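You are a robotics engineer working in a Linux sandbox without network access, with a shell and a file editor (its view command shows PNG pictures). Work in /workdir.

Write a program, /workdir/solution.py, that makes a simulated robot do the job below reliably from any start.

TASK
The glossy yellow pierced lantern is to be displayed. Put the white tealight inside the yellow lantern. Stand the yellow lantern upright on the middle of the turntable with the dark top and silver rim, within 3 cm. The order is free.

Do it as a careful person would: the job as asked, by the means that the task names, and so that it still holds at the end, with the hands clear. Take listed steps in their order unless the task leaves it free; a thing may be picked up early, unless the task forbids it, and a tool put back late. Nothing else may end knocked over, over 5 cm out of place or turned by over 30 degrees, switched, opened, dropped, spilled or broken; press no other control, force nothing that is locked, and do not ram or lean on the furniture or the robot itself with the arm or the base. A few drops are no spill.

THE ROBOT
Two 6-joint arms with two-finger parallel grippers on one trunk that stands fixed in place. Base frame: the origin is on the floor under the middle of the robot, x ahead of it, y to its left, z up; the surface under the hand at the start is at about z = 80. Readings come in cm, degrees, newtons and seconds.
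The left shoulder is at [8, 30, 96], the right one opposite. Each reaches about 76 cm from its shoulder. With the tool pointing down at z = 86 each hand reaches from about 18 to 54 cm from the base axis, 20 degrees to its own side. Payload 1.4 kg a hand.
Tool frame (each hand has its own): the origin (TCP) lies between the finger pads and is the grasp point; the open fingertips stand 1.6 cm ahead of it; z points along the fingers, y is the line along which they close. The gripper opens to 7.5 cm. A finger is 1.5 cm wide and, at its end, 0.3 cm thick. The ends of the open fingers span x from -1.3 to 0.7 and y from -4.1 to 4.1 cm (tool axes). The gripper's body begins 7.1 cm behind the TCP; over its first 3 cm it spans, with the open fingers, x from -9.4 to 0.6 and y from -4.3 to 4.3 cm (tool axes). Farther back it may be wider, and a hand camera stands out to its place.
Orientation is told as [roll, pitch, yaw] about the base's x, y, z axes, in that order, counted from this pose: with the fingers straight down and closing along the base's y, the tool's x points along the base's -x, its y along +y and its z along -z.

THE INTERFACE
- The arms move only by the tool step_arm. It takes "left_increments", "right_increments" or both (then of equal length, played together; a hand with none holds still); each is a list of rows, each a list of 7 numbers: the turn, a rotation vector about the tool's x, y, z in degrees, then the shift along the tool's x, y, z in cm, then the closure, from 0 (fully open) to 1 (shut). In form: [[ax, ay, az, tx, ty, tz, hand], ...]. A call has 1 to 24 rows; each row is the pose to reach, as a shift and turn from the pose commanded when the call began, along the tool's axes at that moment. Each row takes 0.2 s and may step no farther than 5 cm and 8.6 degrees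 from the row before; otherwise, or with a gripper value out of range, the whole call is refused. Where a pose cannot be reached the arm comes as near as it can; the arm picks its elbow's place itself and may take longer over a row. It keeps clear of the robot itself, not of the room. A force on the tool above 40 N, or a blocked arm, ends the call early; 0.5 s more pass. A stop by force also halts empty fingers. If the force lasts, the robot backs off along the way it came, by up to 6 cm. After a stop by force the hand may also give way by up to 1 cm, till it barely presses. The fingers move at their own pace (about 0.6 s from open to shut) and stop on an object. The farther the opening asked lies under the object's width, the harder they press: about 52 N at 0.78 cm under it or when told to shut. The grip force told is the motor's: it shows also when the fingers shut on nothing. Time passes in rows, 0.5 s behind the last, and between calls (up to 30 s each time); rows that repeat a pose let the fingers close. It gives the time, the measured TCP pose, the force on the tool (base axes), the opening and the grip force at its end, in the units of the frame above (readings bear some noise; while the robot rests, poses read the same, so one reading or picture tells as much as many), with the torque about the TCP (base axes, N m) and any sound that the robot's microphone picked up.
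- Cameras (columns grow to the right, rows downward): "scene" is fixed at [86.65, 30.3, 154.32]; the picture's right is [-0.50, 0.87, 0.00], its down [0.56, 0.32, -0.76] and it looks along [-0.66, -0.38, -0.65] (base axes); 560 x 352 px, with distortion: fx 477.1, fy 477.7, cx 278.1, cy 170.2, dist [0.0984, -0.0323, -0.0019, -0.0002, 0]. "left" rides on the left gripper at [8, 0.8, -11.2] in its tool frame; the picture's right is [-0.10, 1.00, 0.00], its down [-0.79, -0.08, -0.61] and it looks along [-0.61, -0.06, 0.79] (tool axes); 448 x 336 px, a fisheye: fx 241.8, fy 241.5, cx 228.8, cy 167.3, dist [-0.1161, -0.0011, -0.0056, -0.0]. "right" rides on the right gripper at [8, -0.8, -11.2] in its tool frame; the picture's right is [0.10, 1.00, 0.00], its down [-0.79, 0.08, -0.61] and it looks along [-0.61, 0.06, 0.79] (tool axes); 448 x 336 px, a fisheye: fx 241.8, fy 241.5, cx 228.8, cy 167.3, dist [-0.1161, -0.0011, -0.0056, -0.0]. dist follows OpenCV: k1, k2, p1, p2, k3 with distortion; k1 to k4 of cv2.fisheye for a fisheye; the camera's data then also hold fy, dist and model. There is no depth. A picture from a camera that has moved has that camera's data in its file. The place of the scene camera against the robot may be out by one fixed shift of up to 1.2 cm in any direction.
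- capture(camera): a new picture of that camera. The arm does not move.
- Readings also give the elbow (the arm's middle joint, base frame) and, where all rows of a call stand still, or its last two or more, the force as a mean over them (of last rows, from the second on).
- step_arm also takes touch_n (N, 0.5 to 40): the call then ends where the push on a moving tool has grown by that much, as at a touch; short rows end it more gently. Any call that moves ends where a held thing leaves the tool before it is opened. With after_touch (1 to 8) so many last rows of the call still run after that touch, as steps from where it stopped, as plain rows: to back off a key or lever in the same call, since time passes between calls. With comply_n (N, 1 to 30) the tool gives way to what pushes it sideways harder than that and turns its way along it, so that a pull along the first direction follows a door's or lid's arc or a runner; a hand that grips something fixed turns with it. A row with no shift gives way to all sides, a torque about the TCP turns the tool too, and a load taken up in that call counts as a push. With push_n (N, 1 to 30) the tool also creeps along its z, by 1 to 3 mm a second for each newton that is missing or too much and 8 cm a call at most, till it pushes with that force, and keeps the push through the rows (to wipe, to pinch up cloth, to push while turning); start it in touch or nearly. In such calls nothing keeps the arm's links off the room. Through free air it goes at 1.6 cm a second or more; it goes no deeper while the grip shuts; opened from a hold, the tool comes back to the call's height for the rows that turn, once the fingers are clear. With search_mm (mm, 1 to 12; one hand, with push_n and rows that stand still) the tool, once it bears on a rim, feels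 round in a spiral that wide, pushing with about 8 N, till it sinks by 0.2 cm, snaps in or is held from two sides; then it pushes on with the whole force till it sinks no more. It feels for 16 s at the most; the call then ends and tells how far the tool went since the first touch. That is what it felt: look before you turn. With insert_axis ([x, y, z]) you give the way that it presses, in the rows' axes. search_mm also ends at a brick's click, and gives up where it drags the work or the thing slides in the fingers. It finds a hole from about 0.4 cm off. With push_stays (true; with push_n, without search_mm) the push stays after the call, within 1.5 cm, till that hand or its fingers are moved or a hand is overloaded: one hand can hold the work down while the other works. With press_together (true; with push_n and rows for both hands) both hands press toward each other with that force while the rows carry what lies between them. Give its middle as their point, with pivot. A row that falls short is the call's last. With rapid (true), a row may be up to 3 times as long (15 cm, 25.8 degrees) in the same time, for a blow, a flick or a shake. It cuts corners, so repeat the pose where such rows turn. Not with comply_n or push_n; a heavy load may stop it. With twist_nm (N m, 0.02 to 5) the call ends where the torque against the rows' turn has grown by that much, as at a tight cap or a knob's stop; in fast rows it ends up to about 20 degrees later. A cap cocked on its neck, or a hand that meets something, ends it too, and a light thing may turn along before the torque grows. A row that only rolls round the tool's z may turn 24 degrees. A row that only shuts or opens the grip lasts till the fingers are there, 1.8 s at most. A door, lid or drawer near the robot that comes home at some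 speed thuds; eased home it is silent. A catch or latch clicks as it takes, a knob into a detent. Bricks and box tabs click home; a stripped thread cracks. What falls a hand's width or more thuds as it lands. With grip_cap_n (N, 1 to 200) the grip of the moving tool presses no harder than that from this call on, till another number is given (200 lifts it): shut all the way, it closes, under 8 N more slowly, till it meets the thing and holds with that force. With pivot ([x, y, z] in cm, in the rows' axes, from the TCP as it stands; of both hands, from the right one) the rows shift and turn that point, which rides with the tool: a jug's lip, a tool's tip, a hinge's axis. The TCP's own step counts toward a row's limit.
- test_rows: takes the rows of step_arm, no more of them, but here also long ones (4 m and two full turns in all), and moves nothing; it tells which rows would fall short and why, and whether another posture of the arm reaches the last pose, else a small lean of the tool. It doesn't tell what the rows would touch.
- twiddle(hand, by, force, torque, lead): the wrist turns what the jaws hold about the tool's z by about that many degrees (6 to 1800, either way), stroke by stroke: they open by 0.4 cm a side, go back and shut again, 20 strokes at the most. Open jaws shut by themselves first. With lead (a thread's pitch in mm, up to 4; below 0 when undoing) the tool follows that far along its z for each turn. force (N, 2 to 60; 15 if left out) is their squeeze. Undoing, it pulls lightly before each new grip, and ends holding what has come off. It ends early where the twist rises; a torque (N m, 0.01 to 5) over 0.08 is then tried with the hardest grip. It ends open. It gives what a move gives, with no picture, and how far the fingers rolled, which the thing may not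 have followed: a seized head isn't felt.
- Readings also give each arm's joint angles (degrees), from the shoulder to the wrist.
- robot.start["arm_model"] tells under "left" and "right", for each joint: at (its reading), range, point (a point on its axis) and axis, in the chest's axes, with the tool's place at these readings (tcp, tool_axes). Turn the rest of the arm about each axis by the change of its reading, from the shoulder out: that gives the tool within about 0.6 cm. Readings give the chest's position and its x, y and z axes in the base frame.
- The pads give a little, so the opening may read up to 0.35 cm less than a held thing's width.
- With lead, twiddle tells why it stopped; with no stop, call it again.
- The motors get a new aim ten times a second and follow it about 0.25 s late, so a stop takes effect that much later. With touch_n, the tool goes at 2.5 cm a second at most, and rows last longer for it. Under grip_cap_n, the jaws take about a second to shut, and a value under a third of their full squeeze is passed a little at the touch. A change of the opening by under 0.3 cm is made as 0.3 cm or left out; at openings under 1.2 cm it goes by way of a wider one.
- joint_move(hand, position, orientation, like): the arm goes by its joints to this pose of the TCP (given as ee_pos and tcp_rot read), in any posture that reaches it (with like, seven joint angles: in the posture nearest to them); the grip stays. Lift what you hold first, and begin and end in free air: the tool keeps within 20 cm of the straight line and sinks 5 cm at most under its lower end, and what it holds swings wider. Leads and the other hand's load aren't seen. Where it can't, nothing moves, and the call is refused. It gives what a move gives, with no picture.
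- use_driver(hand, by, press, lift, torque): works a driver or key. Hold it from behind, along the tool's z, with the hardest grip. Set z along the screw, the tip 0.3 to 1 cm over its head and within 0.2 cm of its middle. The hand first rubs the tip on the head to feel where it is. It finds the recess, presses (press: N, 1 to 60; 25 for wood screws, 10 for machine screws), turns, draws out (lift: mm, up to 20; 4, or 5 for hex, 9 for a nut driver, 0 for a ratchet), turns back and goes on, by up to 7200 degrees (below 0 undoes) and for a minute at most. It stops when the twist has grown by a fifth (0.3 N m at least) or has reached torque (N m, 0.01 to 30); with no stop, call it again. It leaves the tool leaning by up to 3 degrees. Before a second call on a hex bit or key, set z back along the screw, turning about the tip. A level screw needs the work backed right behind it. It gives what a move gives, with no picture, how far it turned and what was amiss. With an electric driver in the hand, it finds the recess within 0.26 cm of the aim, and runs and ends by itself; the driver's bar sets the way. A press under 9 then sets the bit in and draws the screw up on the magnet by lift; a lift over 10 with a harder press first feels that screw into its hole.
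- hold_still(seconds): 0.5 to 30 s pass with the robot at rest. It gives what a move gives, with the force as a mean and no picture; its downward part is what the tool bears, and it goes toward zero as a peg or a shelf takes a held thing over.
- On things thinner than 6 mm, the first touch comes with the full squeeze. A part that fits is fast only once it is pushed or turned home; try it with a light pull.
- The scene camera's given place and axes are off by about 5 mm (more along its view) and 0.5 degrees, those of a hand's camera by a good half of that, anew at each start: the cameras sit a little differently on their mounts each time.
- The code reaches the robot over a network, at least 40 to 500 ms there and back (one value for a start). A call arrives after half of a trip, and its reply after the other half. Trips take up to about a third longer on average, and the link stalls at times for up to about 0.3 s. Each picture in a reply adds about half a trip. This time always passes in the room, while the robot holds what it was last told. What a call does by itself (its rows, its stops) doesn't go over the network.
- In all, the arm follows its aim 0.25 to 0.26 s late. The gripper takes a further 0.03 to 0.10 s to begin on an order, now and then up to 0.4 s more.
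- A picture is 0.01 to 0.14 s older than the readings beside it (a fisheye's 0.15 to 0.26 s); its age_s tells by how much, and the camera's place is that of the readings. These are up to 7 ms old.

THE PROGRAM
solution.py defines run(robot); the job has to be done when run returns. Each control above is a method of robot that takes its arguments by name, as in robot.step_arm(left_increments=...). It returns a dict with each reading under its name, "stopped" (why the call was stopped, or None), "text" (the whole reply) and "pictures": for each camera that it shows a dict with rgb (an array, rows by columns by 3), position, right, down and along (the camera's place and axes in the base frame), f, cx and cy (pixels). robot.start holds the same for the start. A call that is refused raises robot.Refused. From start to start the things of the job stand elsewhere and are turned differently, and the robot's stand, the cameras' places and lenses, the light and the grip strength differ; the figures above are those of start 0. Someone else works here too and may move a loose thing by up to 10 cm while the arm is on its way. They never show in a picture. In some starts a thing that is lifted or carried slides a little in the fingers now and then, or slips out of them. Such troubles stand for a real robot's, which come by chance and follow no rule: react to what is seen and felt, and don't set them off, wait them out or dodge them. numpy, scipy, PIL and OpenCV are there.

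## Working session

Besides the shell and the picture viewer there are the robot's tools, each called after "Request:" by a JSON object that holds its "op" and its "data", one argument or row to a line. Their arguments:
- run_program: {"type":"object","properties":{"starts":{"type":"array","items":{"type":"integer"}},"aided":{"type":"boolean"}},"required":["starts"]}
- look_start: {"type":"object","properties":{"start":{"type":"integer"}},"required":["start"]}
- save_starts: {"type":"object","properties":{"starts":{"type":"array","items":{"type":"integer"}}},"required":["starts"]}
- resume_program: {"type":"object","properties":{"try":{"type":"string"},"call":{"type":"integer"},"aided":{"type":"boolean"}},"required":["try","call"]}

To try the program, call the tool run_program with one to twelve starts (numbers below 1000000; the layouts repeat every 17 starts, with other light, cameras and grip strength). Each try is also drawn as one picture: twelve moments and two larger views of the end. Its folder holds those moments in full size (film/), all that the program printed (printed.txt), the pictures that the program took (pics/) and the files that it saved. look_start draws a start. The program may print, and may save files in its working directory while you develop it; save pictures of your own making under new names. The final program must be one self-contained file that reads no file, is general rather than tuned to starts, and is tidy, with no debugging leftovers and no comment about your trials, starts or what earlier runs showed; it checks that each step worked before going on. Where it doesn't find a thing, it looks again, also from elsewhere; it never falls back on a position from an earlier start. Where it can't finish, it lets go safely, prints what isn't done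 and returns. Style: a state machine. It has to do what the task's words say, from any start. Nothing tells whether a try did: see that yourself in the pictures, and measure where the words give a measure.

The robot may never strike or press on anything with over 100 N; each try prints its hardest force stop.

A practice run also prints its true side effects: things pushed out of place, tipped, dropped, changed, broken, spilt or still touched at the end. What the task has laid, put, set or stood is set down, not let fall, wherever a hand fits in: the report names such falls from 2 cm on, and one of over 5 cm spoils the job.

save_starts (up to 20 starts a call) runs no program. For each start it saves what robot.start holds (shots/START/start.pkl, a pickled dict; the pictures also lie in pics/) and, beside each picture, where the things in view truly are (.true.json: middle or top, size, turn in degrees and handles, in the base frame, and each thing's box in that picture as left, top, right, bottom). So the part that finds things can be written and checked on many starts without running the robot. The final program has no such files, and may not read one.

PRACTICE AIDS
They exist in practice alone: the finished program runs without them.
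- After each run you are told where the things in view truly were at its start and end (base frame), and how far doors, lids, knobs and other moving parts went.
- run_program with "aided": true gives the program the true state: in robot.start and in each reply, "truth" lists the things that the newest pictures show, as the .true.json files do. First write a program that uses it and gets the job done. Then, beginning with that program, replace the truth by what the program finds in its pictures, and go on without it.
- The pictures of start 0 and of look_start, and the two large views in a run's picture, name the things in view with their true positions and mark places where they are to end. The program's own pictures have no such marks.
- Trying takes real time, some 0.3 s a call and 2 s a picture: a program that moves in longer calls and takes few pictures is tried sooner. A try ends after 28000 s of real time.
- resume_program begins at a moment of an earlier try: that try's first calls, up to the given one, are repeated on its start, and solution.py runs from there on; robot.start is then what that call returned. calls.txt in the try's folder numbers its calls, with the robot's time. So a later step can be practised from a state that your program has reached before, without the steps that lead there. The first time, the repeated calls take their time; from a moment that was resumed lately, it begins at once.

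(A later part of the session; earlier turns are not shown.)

```bash
cd /workdir && ls && wc -l src/*.py explib.py exp2.py devrec.py && cat runs/005_start3/dev.txt | cut -c1-260
```

```text
ba.py
base.py
cal.py
cal2.py
data.py
dev.py
devrec.py
exp1.py
exp2.py
explib.py
fing.py
geo.py
my
ov.py
pics
runs
shots
solution.py
src
start0
t2.py
t3.py
t_scene.py
vis.py
zoom.py
  100 src/a_geometry.py
  307 src/b_vision.py
  114 src/c_world.py
   38 src/d_arm.py
   28 explib.py
   24 exp2.py
   34 devrec.py
  645 total
1 r 5 [ -0.07  -0.09 -13.55   0.  ]  -> [39.95, -30.15, 101.42] [-0.1, -11.6, -0.5] F [4.6, -1.4, 0.5] w 7.5 0.0   t 1.8 tea[47.9, -28.5, 80.8]/0 lan[46.1, -11.1, 84.5]/0
     miss [ 0.14  0.15 -0.58] [ 0.1   0.4  -0.01]
2 l 5 [ -0.09  -0.07 -13.48   0.  ]  -> [30.57, 29.82, 101.46] [0.0, -11.1, -0.3] F [1.0, -0.3, -0.2] w 7.5 0.1   t 3.4 tea[47.9, -28.5, 80.8]/0 lan[46.1, -11.1, 84.5]/0
     miss [-0.1   0.05 -0.54] [-0.05  0.9  -0.23]
3 r 3 [ 2.53  6.14 -5.21  0.  ]  -> [36.49, -24.1, 106.38] [0.3, -20.2, 9.9] F [3.3, 0.3, 2.3] w 7.5 0.1   t 4.6 tea[47.9, -28.5, 80.8]/0 lan[46.1, -11.1, 84.5]/0
     miss [-0.   -0.1   0.38] [-0.27 -0.2   0.09]
4 capture right log 4 tea[47.9, -28.5, 80.8]/0 lan[46.1, -11.1, 84.5]/0
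     saw turntable [52.67 15.03 80.14] 0.68/0.86 fit [53.39 15.2  81.05]; lantern [ 46.49 -11.11  79.9 ] 1.00/1.00 fit [ 47.07 -10.91  80.64]; tealight [ 48.06 -28.37  80.  ] 0.92/1.00 fit [ 48.91 -28.16  80.49]; err [-0.21  1.3   0.03  0.27 -0.19  0.43]
5 r 7 [-4.82 -6.06 17.23  0.  ]  -> [47.51, -27.98, 92.14] [-0.2, -21.1, 2.7] F [-7.2, -0.2, -2.6] w 7.5 0.0   t 7.2 tea[47.9, -28.5, 80.8]/0 lan[46.1, -11.1, 84.5]/0
     miss [-0.34  0.2   0.29] [-0.17  0.2  -0.41]
6 capture right log 6 tea[47.9, -28.5, 80.8]/0 lan[46.1, -11.1, 84.5]/0
     saw lantern [ 46.34 -11.16  79.88] 0.94/1.00 fit [ 46.6  -11.45  79.79]; tealight [ 47.77 -28.42  80.03] 0.89/1.00 fit [ 47.65 -28.72  80.54]; err [-0.41  1.46  0.36  0.47  0.04  0.37]
7 r 2 [ 1.84 -0.47  5.45  0.  ]  -> [48.31, -28.44, 86.94] [-0.3, -22.5, 2.3] F [0.0, 0.9, 1.8] w 7.5 0.0   t 8.5 tea[47.9, -28.5, 80.8]/0 lan[46.1, -11.1, 84.5]/0
     miss [0.54 0.02 0.54] [-0.15 -1.04  0.29]
8 r 1 [0.7 0.  0.3 0. ]  -> [47.76, -28.5, 86.29] [-0.6, -21.7, 2.4] F [0.2, -0.3, 1.9] w 7.5 0.0   t 9.3 tea[47.9, -28.5, 80.8]/0 lan[46.1, -11.1, 84.5]/0
     miss [-0.02 -0.04 -0.11] [ 0.12 -0.24  0.2 ]
9 capture right log 9 tea[47.9, -28.5, 80.8]/0 lan[46.1, -11.1, 84.5]/0
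     saw lantern [ 46.27 -11.15  79.88] 0.76/0.81 fit [ 46.24 -11.1   79.76]; tealight [ 47.67 -28.4   80.04] 0.83/1.00 fit [ 47.1  -28.45  80.35]; err [-0.29  2.02  0.43  0.29  0.07  0.34]
10 r 2 [0.96 0.05 1.74 0.  ]  -> [47.49, -28.63, 84.43] [-0.8, -21.8, 3.0] F [0.4, -0.2, 2.4] w 7.5 0.0   t 10.7 tea[47.9, -28.5, 80.8]/0 lan[46.1, -11.1, 84.5]/0
     miss [-0.03 -0.15  0.11] [ 0.24  0.21 -0.28]
11 r 2 [0.38 0.16 1.04 0.  ]  -> [47.55, -28.6, 83.29] [-0.6, -22.2, 2.7] F [0.0, 0.4, 2.2] w 7.5 0.0   t 11.8 tea[47.9, -28.5, 80.8]/0 lan[46.1, -11.1, 84.5]/0
     miss [ 0.04 -0.12 -0.03] [ 0.14 -0.18  0.  ]
12 r 1 [0.21 0.12 0.43 0.  ]  -> [47.45, -28.56, 82.73] [-0.6, -21.9, 2.7] F [0.7, 0.7, 2.2] w 7.5 0.1   t 12.6 tea[47.9, -28.5, 80.8]/0 lan[46.1, -11.1, 84.5]/0
     miss [-0.07 -0.08 -0.09] [ 0.14  0.12 -0.  ]
13 capture right log 13 tea[47.9, -28.5, 80.8]/0 lan[46.1, -11.1, 84.5]/0
     saw lantern [ 46.27 -11.16  79.88] 0.66/0.69 fit [ 46.31 -11.04  79.8 ]; err [-0.22  2.12  0.46  0.26  0.09  0.31]
14 r 7 [0. 0. 0. 1.] {'grip_cap_n': 15} -> [47.33, -28.51, 82.45] [-0.4, -21.6, 2.6] F [1.7, 0.4, 1.5] w 3.7 12.0   t 17.8 tea[47.9, -28.5, 80.9]/0 lan[46.1, -11.1, 84.5]/0
15 capture right log 15 tea[47.9, -28.5, 80.9]/0 lan[46.1, -11.1, 84.5]/0
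     saw err [-0.22  2.12  0.46  0.26  0.09  0.31]
16 r 3 [-1.   -0.   -2.83  1.  ]  -> [46.87, -28.51, 84.54] [-0.3, -20.4, 2.6] F [4.2, 0.1, -2.5] w 3.7 12.2   t 19.3 tea[47.4, -28.6, 82.9]/1 lan[46.1, -11.1, 84.5]/0
17 capture right log 17 tea[47.4, -28.6, 82.9]/1 lan[46.1, -11.1, 84.5]/0
     saw err [-0.22  2.12  0.46  0.26  0.09  0.31]
18 r 5 [ -4.86  -0.08 -11.26   1.  ]  -> [47.56, -28.39, 96.74] [-0.4, -21.9, 2.7] F [7.3, -0.5, 0.9] w 3.7 12.6   t 21.1 tea[48.2, -28.5, 95.0]/0 lan[46.1, -11.1, 84.5]/0
     miss [ 0.06  0.12 -0.04] [0.01 0.22 0.02]
19 r 6 [ 1.03 17.17  1.06  1.  ]  -> [46.21, -11.49, 96.15] [-0.5, -23.4, 25.1] F [0.5, -0.2, -0.2] w 3.7 12.3   t 23.2 tea[47.0, -11.8, 94.3]/2 lan[46.1, -11.1, 84.5]/0
     miss [-0.02 -0.22  0.88] [ 0.25 -1.28  0.45]
20 capture right log 20 tea[47.0, -11.8, 94.3]/2 lan[46.1, -11.1, 84.5]/0
     saw lantern [ 45.48 -11.31  79.86] 0.90/1.00 fit [ 45.87 -10.29  79.99]; turntable [51.83 14.88 80.14] 0.60/0.66 fit [51.82 12.92 81.25]; err [-0.02  1.93  0.52  1.1  -0.57  0.1 ]
21 r 2 [1.12 1.08 3.08 1.  ]  -> [45.97, -10.58, 93.27] [-0.5, -22.2, 26.2] F [3.6, 2.5, 2.9] w 3.7 11.3   t 24.7 tea[46.7, -11.0, 91.4]/1 lan[46.1, -11.1, 84.5]/0
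     miss [ 0.04 -0.13  0.4 ] [ 0.09 -0.27 -0.52]
22 r 1 [0.12 0.13 0.38 1.  ]  -> [45.88, -10.49, 92.58] [-0.2, -21.3, 25.7] F [-5.1, -2.9, -1.7] w 3.7 11.9   t 25.6 tea[46.6, -10.9, 90.8]/0 lan[46.1, -11.1, 84.5]/0
     miss [-0.06 -0.04 -0.28] [-0.03  0.63 -0.06]
23 capture right log 23 tea[46.6, -10.9, 90.8]/0 lan[46.1, -11.1, 84.5]/0
     saw lantern [ 45.44 -11.33  79.86] 0.78/0.91 fit [ 45.36 -11.23  79.82]; err [-0.    1.94  0.46  1.06 -0.68  0.08]
24 r 6 [0.63 0.11 1.63 1.  ]  -> [45.9, -10.3, 90.99] [-0.2, -22.1, 25.8] F [0.6, 0.7, 0.4] w 3.7 12.0   t 27.7 tea[46.7, -10.8, 89.1]/0 lan[46.1, -11.1, 84.5]/0
     miss [0.07 0.09 0.16] [-0.06 -0.16 -0.21]
25 r 7 [ 0.9  -0.05  1.96  1.  ]  -> [45.92, -10.27, 89.07] [-0.2, -22.4, 25.4] F [0.1, 0.3, 0.5] w 3.7 12.1   t 29.8 tea[46.7, -10.7, 87.3]/1 lan[46.1, -11.1, 84.5]/0
     miss [0.09 0.13 0.23] [ 0.08 -0.46  0.17]
26 capture right log 26 tea[46.7, -10.7, 87.3]/1 lan[46.1, -11.1, 84.5]/0
     saw lantern [ 45.44 -11.33  79.87] 0.82/0.83 fit [ 45.4  -11.37  79.88]; err [ 0.03  1.95  0.44  1.03 -0.65  0.1 ]
27 capture scene log 27 tea[46.7, -10.7, 87.3]/1 lan[46.1, -11.1, 84.5]/0
     saw err [0.16 0.15 0.29 0.48 0.32 0.46]
28 r 5 [ 0.62 -0.09  1.07  1.  ]  -> [45.79, -10.41, 87.71] [-0.1, -21.8, 25.3] F [0.4, 0.1, 1.5] w 3.7 12.1   t 31.9 tea[46.5, -10.8, 85.9]/0 lan[46.1, -11.1, 84.5]/0
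     miss [-0.03  0.02 -0.13] [0.04 0.15 0.24]
29 r 4 [ 0.24 -0.02  0.63  1.  ]  -> [45.8, -10.38, 87.09] [-0.3, -21.8, 25.7] F [0.4, 0.2, 0.8] w 3.7 11.8   t 33.4 tea[46.5, -10.8, 85.3]/0 lan[46.1, -11.1, 84.5]/0
     miss [-0.01  0.05  0.05] [ 0.11  0.15 -0.13]
30 r 4 [ 0.29 -0.04  0.69  1.  ]  -> [45.71, -10.47, 86.14] [-0.3, -22.0, 25.7] F [0.9, 0.6, 0.9] w 3.7 11.9   t 34.8 tea[46.4, -10.8, 84.3]/0 lan[46.1, -11.1, 84.5]/0
     miss [-0.1  -0.04 -0.2 ] [ 0.11 -0.05 -0.13]
31 capture right log 31 tea[46.4, -10.8, 84.3]/0 lan[46.1, -11.1, 84.5]/0
     saw lantern [ 45.45 -11.34  79.87] 0.62/0.66 fit [ 45.65 -11.31  79.72]; err [ 0.11  2.07  0.39  1.01 -0.56  0.09]
32 capture scene log 32 tea[46.4, -10.8, 84.3]/0 lan[46.1, -11.1, 84.5]/0
     saw err [0.17 0.14 0.29 0.49 0.33 0.46]
33 r 3 [ 0.07 -0.11  0.41  1.  ]  -> [45.84, -10.43, 85.95] [0.0, -22.1, 25.5] F [-1.5, -0.3, 0.0] w 3.7 12.1   t 36.6 tea[46.5, -10.7, 84.1]/0 lan[46.1, -11.1, 84.5]/0
     miss [-0.    0.1   0.22] [-0.04 -0.03 -0.  ]
34 r 4 [ 0.35 -0.09  0.74  1.  ]  -> [46.14, -10.4, 85.6] [0.1, -22.8, 25.4] F [-0.8, 1.1, 3.9] w 3.7 11.1   t 38.0 tea[46.8, -10.7, 83.8]/1 lan[46.1, -11.1, 84.5]/0
     miss [0.3  0.13 0.46] [-0.11 -0.73  0.09]
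35 capture right log 35 tea[46.8, -10.7, 83.8]/1 lan[46.1, -11.1, 84.5]/0
     saw lantern [ 45.45 -11.34  79.87] 0.61/0.66 fit [ 45.65 -11.23  79.65]; err [ 0.18  2.18  0.39  0.99 -0.52  0.06]
36 capture scene log 36 tea[46.8, -10.7, 83.8]/1 lan[46.1, -11.1, 84.5]/0
     saw err [0.17 0.14 0.3  0.49 0.34 0.45]
37 r 5 [ 0.73 -0.03  0.89  1.  ]  -> [46.13, -10.32, 85.52] [0.2, -23.4, 25.4] F [2.0, 0.1, 9.1] w 3.67 10.7   t 40.2 tea[46.9, -10.7, 83.8]/2 lan[46.1, -11.1, 84.5]/0
     miss [0.28 0.25 1.01] [-0.14 -1.22  0.08]
38 capture right log 38 tea[46.9, -10.7, 83.8]/2 lan[46.1, -11.1, 84.5]/0
     saw lantern [ 45.46 -11.33  79.87] 0.63/0.67 fit [ 45.58 -11.18  79.65]; err [ 0.18  2.27  0.37  0.95 -0.58  0.01]
39 capture scene log 39 tea[46.9, -10.7, 83.8]/2 lan[46.1, -11.1, 84.5]/0
     saw err [0.17 0.14 0.3  0.49 0.34 0.44]
40 r 2 [-0.18  0.   -0.47  1.  ]  -> [46.13, -10.33, 85.55] [0.2, -23.4, 25.4] F [-0.3, 0.9, 6.6] w 3.67 11.2   t 41.8 tea[46.9, -10.7, 83.8]/2 lan[46.1, -11.1, 84.5]/0
41 r 4 [0.   0.   0.   0.43]  -> [46.14, -10.28, 85.66] [0.2, -23.4, 25.5] F [0.4, -0.7, 1.3] w 3.7 0.0   t 48.5 tea[46.9, -10.7, 83.8]/2 lan[46.1, -11.1, 84.5]/0
42 capture right log 42 tea[46.9, -10.7, 83.8]/2 lan[46.1, -11.1, 84.5]/0
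     saw err [ 0.18  2.27  0.37  0.95 -0.58  0.01]
43 r 6 [-3.6   0.03 -9.33  0.43]  -> [45.05, -10.94, 92.47] [0.0, -18.7, 25.6] F [-1.9, -1.8, -5.4] w 3.99 0.0   t 50.5 tea[45.5, -11.4, 88.0]/5 lan[44.9, -11.5, 91.1]/5
44 capture right log 44 tea[45.5, -11.4, 88.0]/5 lan[44.9, -11.5, 91.1]/5
     saw err [ 0.18  2.27  0.37  0.95 -0.58  0.01]
45 r 3 [-6.32  0.01 -2.64  0.43]  -> [49.72, -8.76, 97.61] [0.2, -16.1, 25.5] F [-5.6, -3.0, -4.5] w 3.99 0.0  ['right hand out of reach, approached as far as the arm can: row 3 (row 3: joint 4 at its end (1 is at the shoulder); short by 1.9 cm and 3.0 degrees
     miss [ 0.07 -0.04  0.47] [-0.13 -8.83 -0.05]
46 capture right log 46 tea[49.1, -9.6, 91.6]/10 lan[48.9, -9.7, 94.7]/10
     saw err [ 0.18  2.27  0.37  0.95 -0.58  0.01]
```

```bash
cd /workdir && cat src/a_geometry.py src/d_arm.py explib.py exp2.py devrec.py
```

```text
"""Put the white tealight into the yellow lantern and stand the lantern on the turntable.

Lengths are in cm, angles in degrees, places in the robot's base frame.
"""
import copy
from dataclasses import dataclass

import cv2
import numpy as np
from scipy.spatial import ConvexHull
from scipy.spatial.transform import Rotation

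HANDS = ("right", "left")
UP = np.array([0.0, 0.0, 1.0])
TABLE_Z = 80.0

# The things, as (radius, height above the foot) profiles.
LANTERN_PROFILE = [(3.2, 0.0), (3.9, 0.5), (4.4, 1.2), (4.8, 2.0), (4.95, 3.0), (5.03, 4.5),
                   (5.0, 6.0), (4.98, 7.5), (4.95, 8.7), (4.83, 8.93)]
LANTERN_R, LANTERN_H, LANTERN_WALL_R, LANTERN_FLOOR = 5.1, 8.9, 4.72, 0.8
TEALIGHT_R, TEALIGHT_H, WAX_R, WAX_H = 1.9, 1.6, 1.76, 1.5
PLATTER_PROFILE = [(14.4, 12.5), (15.0, 11.3)]
PLATTER_R, PLATTER_H, PEDESTAL_R = 15.0, 12.5, 9.4

# One finger in tool axes, y counted from its pad: outer edge, tip, far edge of the pad.
FINGER_OUTLINE = np.array([[0.65, 2.31, -4.9], [0.65, 1.51, -3.0], [0.65, 0.7, -1.0], [0.65, 0.5, 0.3],
                           [0.65, 0.28, 1.5], [0.65, 0.0, 1.6], [-0.32, 0.0, 1.5], [-1.47, 0.0, 0.3],
                           [-2.53, 0.0, -1.3], [-3.94, 0.0, -3.5]])
FINGER_ROOT = np.array([[0.7, 2.4, -5.0], [0.7, 2.4, -7.0], [0.7, 0.0, -7.0], [-6.5, 0.0, -6.0],
                        [-6.5, 2.4, -7.0], [0.65, 0.7, -1.0], [-2.53, 0.0, -1.3]])
FULL_OPENING = 7.5


# ---------------------------------------------------------------- geometry

def turn(rotvec):
    return Rotation.from_rotvec(rotvec, degrees=True).as_matrix()


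def turn_between(a, b):
    """The rotation vector that takes the axes a to the axes b, along the axes a."""
    return Rotation.from_matrix(a.T @ b).as_rotvec(degrees=True)


def unit(v):
    return v / (np.linalg.norm(v, axis=-1, keepdims=True) + 1e-12)


def level(azimuth):
    return np.array([np.cos(np.radians(azimuth)), np.sin(np.radians(azimuth)), 0.0])


def gap(a, b):
    """The distance between two places, seen from above."""
    return np.linalg.norm((np.asarray(a) - b)[..., :2], axis=-1)


def ring(radius, height, count=90):
    angle = np.arange(count) * 2 * np.pi / count
    return np.stack([radius * np.cos(angle), radius * np.sin(angle), np.full(count, float(height))], -1)


def solid(profile):
    return np.concatenate([ring(r, h) for r, h in profile])


def tool_axes(roll, pitch, yaw):
    return Rotation.from_euler("xyz", [roll, pitch, yaw], degrees=True).as_matrix() @ np.diag([-1.0, 1.0, -1.0])


@dataclass
class Pose:
    p: np.ndarray
    R: np.ndarray

    def __matmul__(self, other):
        return Pose(self.p + self.R @ other.p, self.R @ other.R)

    def inverse(self):
        return Pose(-self.R.T @ self.p, self.R.T)

    def carry(self, points):
        return self.p + np.asarray(points) @ self.R.T

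    def shifted(self, shift):
        return Pose(self.p + shift, self.R)

    def toward(self, other, part):
        return Pose(self.p + part * (other.p - self.p), self.R @ turn(part * turn_between(self.R, other.R)))


def read_pose(reply, hand):
    return Pose(np.array(reply[hand + "_ee_pos"], float), tool_axes(*reply[hand + "_tcp_rot"]))


def both_fingers(points, opening):
    """The points of one finger, mirrored to the two fingers at this opening."""
    return [(points + [0, opening / 2, 0]) * [1, side, 1] for side in (1, -1)]


# ---------------------------------------------------------------- the arms

SHOULDER = {"right": np.array([6.0, -30.0, 96.0]), "left": np.array([6.0, 30.0, 96.0])}
JOINT_RANGE = np.array([[-148, 148], [-88, 118], [24, 175], [-88, 88], [2, 178], [-118, 118]], float)
UPPER_ARM, FOREARM, WRIST_LINK, WRIST_TO_TCP = 26.39, 25.23, 7.39, np.array([4.39, 0.0, 16.64])


def aim(azimuth, tilt):
    """Tool axes with the fingers tilted from straight down toward this azimuth, closing level."""
    return tool_axes(0, -tilt, azimuth)


def bearing(hand, place):
    return np.degrees(np.arctan2(*(place - SHOULDER[hand])[1::-1]))


def joint_room(hand, pose):
    """How far, in degrees, the joints stay from their ends at this pose; below 0 it is out of reach."""
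    wrist = pose.carry(-WRIST_TO_TCP)
    swing = bearing(hand, wrist)
    plane = turn(swing * UP).T
    wrist, axes = plane @ (wrist - SHOULDER[hand]), plane @ pose.R
    link = unit(axes[:, 2] * [1, 0, 1])
    out, _, up = wrist - WRIST_LINK * link - [2.0, 0, 0]
    cosine = (out ** 2 + up ** 2 - UPPER_ARM ** 2 - FOREARM ** 2) / (2 * UPPER_ARM * FOREARM)
    if abs(cosine) > 1:
        return -10 - 100 * (abs(cosine) - 1)
    bend = np.arccos(cosine)
    shoulder = np.degrees(np.arctan2(out, up) - np.arctan2(FOREARM * np.sin(bend), UPPER_ARM + FOREARM * cosine))
    elbow = np.degrees(bend) + 13.77
    pitch = np.degrees(np.arctan2(link[0], link[2])) % 360 - shoulder - elbow
    yaw = np.degrees(np.arccos(np.clip(axes[1, 2], -1, 1)))
    yaw_axis = np.cross([0, 1, 0], link)
    roll = np.degrees(np.arctan2(np.cross(yaw_axis, axes[:, 0]) @ axes[:, 2], yaw_axis @ axes[:, 0]))
    joints = np.array([swing, shoulder, elbow, pitch, yaw, roll])
    return min((joints - JOINT_RANGE[:, 0]).min(), (JOINT_RANGE[:, 1] - joints).min())


class X:
    def __init__(s, robot):
        s.r = robot; s.rep = robot.start; s.w = World(robot.start); s.grip = {'left': 0., 'right': 0.}
    def pose(s, h): return read_pose(s.rep, h) @ s.w.error(h)
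    def go(s, h, target, step=3., astep=6., hold=0, grip=None, **kw):
        if grip is not None: s.grip[h] = grip
        while True:
            a = read_pose(s.rep, h); b = target @ s.w.error(h).inverse()
            d = a.R.T @ (b.p - a.p); w = turn_between(a.R, b.R)
            n = int(max(1, np.ceil(np.linalg.norm(d)/step), np.ceil(np.linalg.norm(w)/astep))); m = min(n, 24-hold)
            rows = [[*map(float, w*k/n), *map(float, d*k/n), s.grip[h]] for k in range(1, m+1)]
            s.rep = s.r.step_arm(**{h+'_increments': rows + [rows[-1]]*hold}, **kw)
            dbg('     miss', s.pose(h).p - target.p, turn_between(target.R, s.pose(h).R))
            if m == n or s.rep['stopped'] or 'out of reach' in s.rep['text']: return s.rep
    def rel(s, h, d, n=1, hold=0, grip=None, **kw):
        if grip is not None: s.grip[h] = grip
        e = s.pose(h).R.T @ np.array(d, float)
        rows = [[0., 0., 0., *map(float, e*k/n), s.grip[h]] for k in range(1, n+1)]
        s.rep = s.r.step_arm(**{h+'_increments': rows + [rows[-1]]*hold}, **kw)
    def look(s, c, names=FINDERS):
        v = s.w.view(s.r.capture(camera=c)['pictures'][c], c, s.rep); f = s.w.observe(v, names)
        dbg('     saw', *[f"{n} {s.w[n]} {f[n].matched:.2f}/{f[n].in_view:.2f} fit {f[n].pose.p};" for n in f], 'err', s.w[c]); return v, f
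    def survey(s):
        s.w.observe(s.w.view(s.rep['pictures']['scene'], 'scene', s.rep), ['turntable', 'lantern'])
        for h in HANDS:
            p = s.pose(h).p; s.go(h, Pose(np.array([p[0], p[1], 102.]), aim(bearing(h, p), 12)))
        L = s.w['lantern']; p = np.array([L[0]-10, -24, 106.])
        s.go('right', Pose(p, aim(10, 20))); s.look('right')
def run(robot):
    x = X(robot); w = x.w; h = 'right'; x.survey()
    tilt = 20
    t = w['tealight']; az = bearing(h, t); R = aim(az, tilt)
    G = lambda dz: Pose(w['tealight'] - 0.3*level(az) + [0, 0, 2.35+dz], R)
    x.go(h, G(9)); x.look(h)
    x.go(h, G(3.5)); x.go(h, G(3.5)); x.look(h)
    x.go(h, G(1.5), step=1); x.go(h, G(0.5), step=1); x.go(h, G(0), step=1); x.look(h)
    x.rel(h, [0, 0, 0], hold=6, grip=1., grip_cap_n=15); x.look(h, [])
    x.rel(h, [0, 0, 3], n=3); x.look(h, [])
    x.go(h, G(14))
    az2 = bearing(h, w['lantern']); R2 = aim(az2, tilt)
    I = lambda z: Pose(w['lantern'] - 0.2*level(az2) + [0, 0, z], R2)
    x.go(h, I(15)); x.look(h, ['lantern', 'turntable'])
    x.go(h, I(12.5)); x.go(h, I(12.5)); x.look(h, ['lantern'])
    for z in (10.5, 8.5, 7.5, 6.7, 6, 5.4, 4.8, 4.2, 3.6, 3.0):
        x.go(h, I(z), step=.5, hold=2)
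        if z in (8.5, 6, 4.8): x.look(h, ['lantern']); x.look('scene', [])
        if x.rep['right_force'][2] > 15 or x.pose(h).p[2] - I(z).p[2] > .9: break
    x.look(h, ['lantern']); x.look('scene', [])
    x.rel(h, [0, 0, .5], hold=1)
    x.rel(h, [0, 0, 0], hold=3, grip=1-(x.rep['right_gripper_width']+.6)/7.5); x.look(h, [])
    x.rel(h, [0, 0, 10], n=6); x.look(h, ['lantern'])
    x.go(h, Pose(w['lantern'] + 4*level(az2) + [0, 0, 17], aim(az2, 5))); x.look(h, ['lantern'])

# ================= development recorder
import pickle as _pk
np.set_printoptions(precision=2, suppress=True, linewidth=200)
_out = open('dev.txt', 'w')
def dbg(*a):
    print(*a, file=_out); _out.flush()
def _truth(r):
    return ' '.join(f"{t['name'].split()[-1][:3]}{t['centre']}/{t.get('tilt')}" for t in r.get('truth', []) if t['name'] in ('tealight', 'pierced lantern'))
class Rec:
    def __init__(s, robot):
        s._r = robot; s.start = robot.start; s.Refused = robot.Refused; s.log = [('start', robot.start, robot.start)]; s.last = robot.start; s.n = 0
    def __getattr__(s, name):
        f = getattr(s._r, name)
        def call(**kw):
            r = f(**kw); s.n += 1
            if name == 'capture':
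                s.log.append(('cap ' + kw['camera'], r, s.last)); dbg(s.n, 'capture', kw['camera'], 'log', len(s.log) - 1, _truth(r))
            else:
                if 'left_ee_pos' in r: s.last = r
                s.log.append((name, r, kw))
                extra = [l for l in r['text'].split('\n') if not l.startswith(('t:', 'left_', 'right_', 'chest', 'left joints', 'right joints'))]
                for h in [h for h in ('left', 'right') if h + '_increments' in kw or kw.get('hand') == h] or ['right']:
                    rows = kw.get(h + '_increments', [[0] * 7])
                    dbg(s.n, h[0], len(rows), np.array(rows[-1][3:]), {k: v for k, v in kw.items() if 'incr' not in k} or '', '->', r.get(h + '_ee_pos'), r.get(h + '_tcp_rot'), 'F', r.get(h + '_force'), 'w', r.get(h + '_gripper_width'), r.get(h + '_grip_force'), r['stopped'] or '', extra or '', 't', r.get('t'), _truth(r))
            return r
        return call
_run = run
def run(robot):
    rec = Rec(robot)
    try:
        _run(rec)
    finally:
        _pk.dump(rec.log, open('log.pkl', 'wb'))
```

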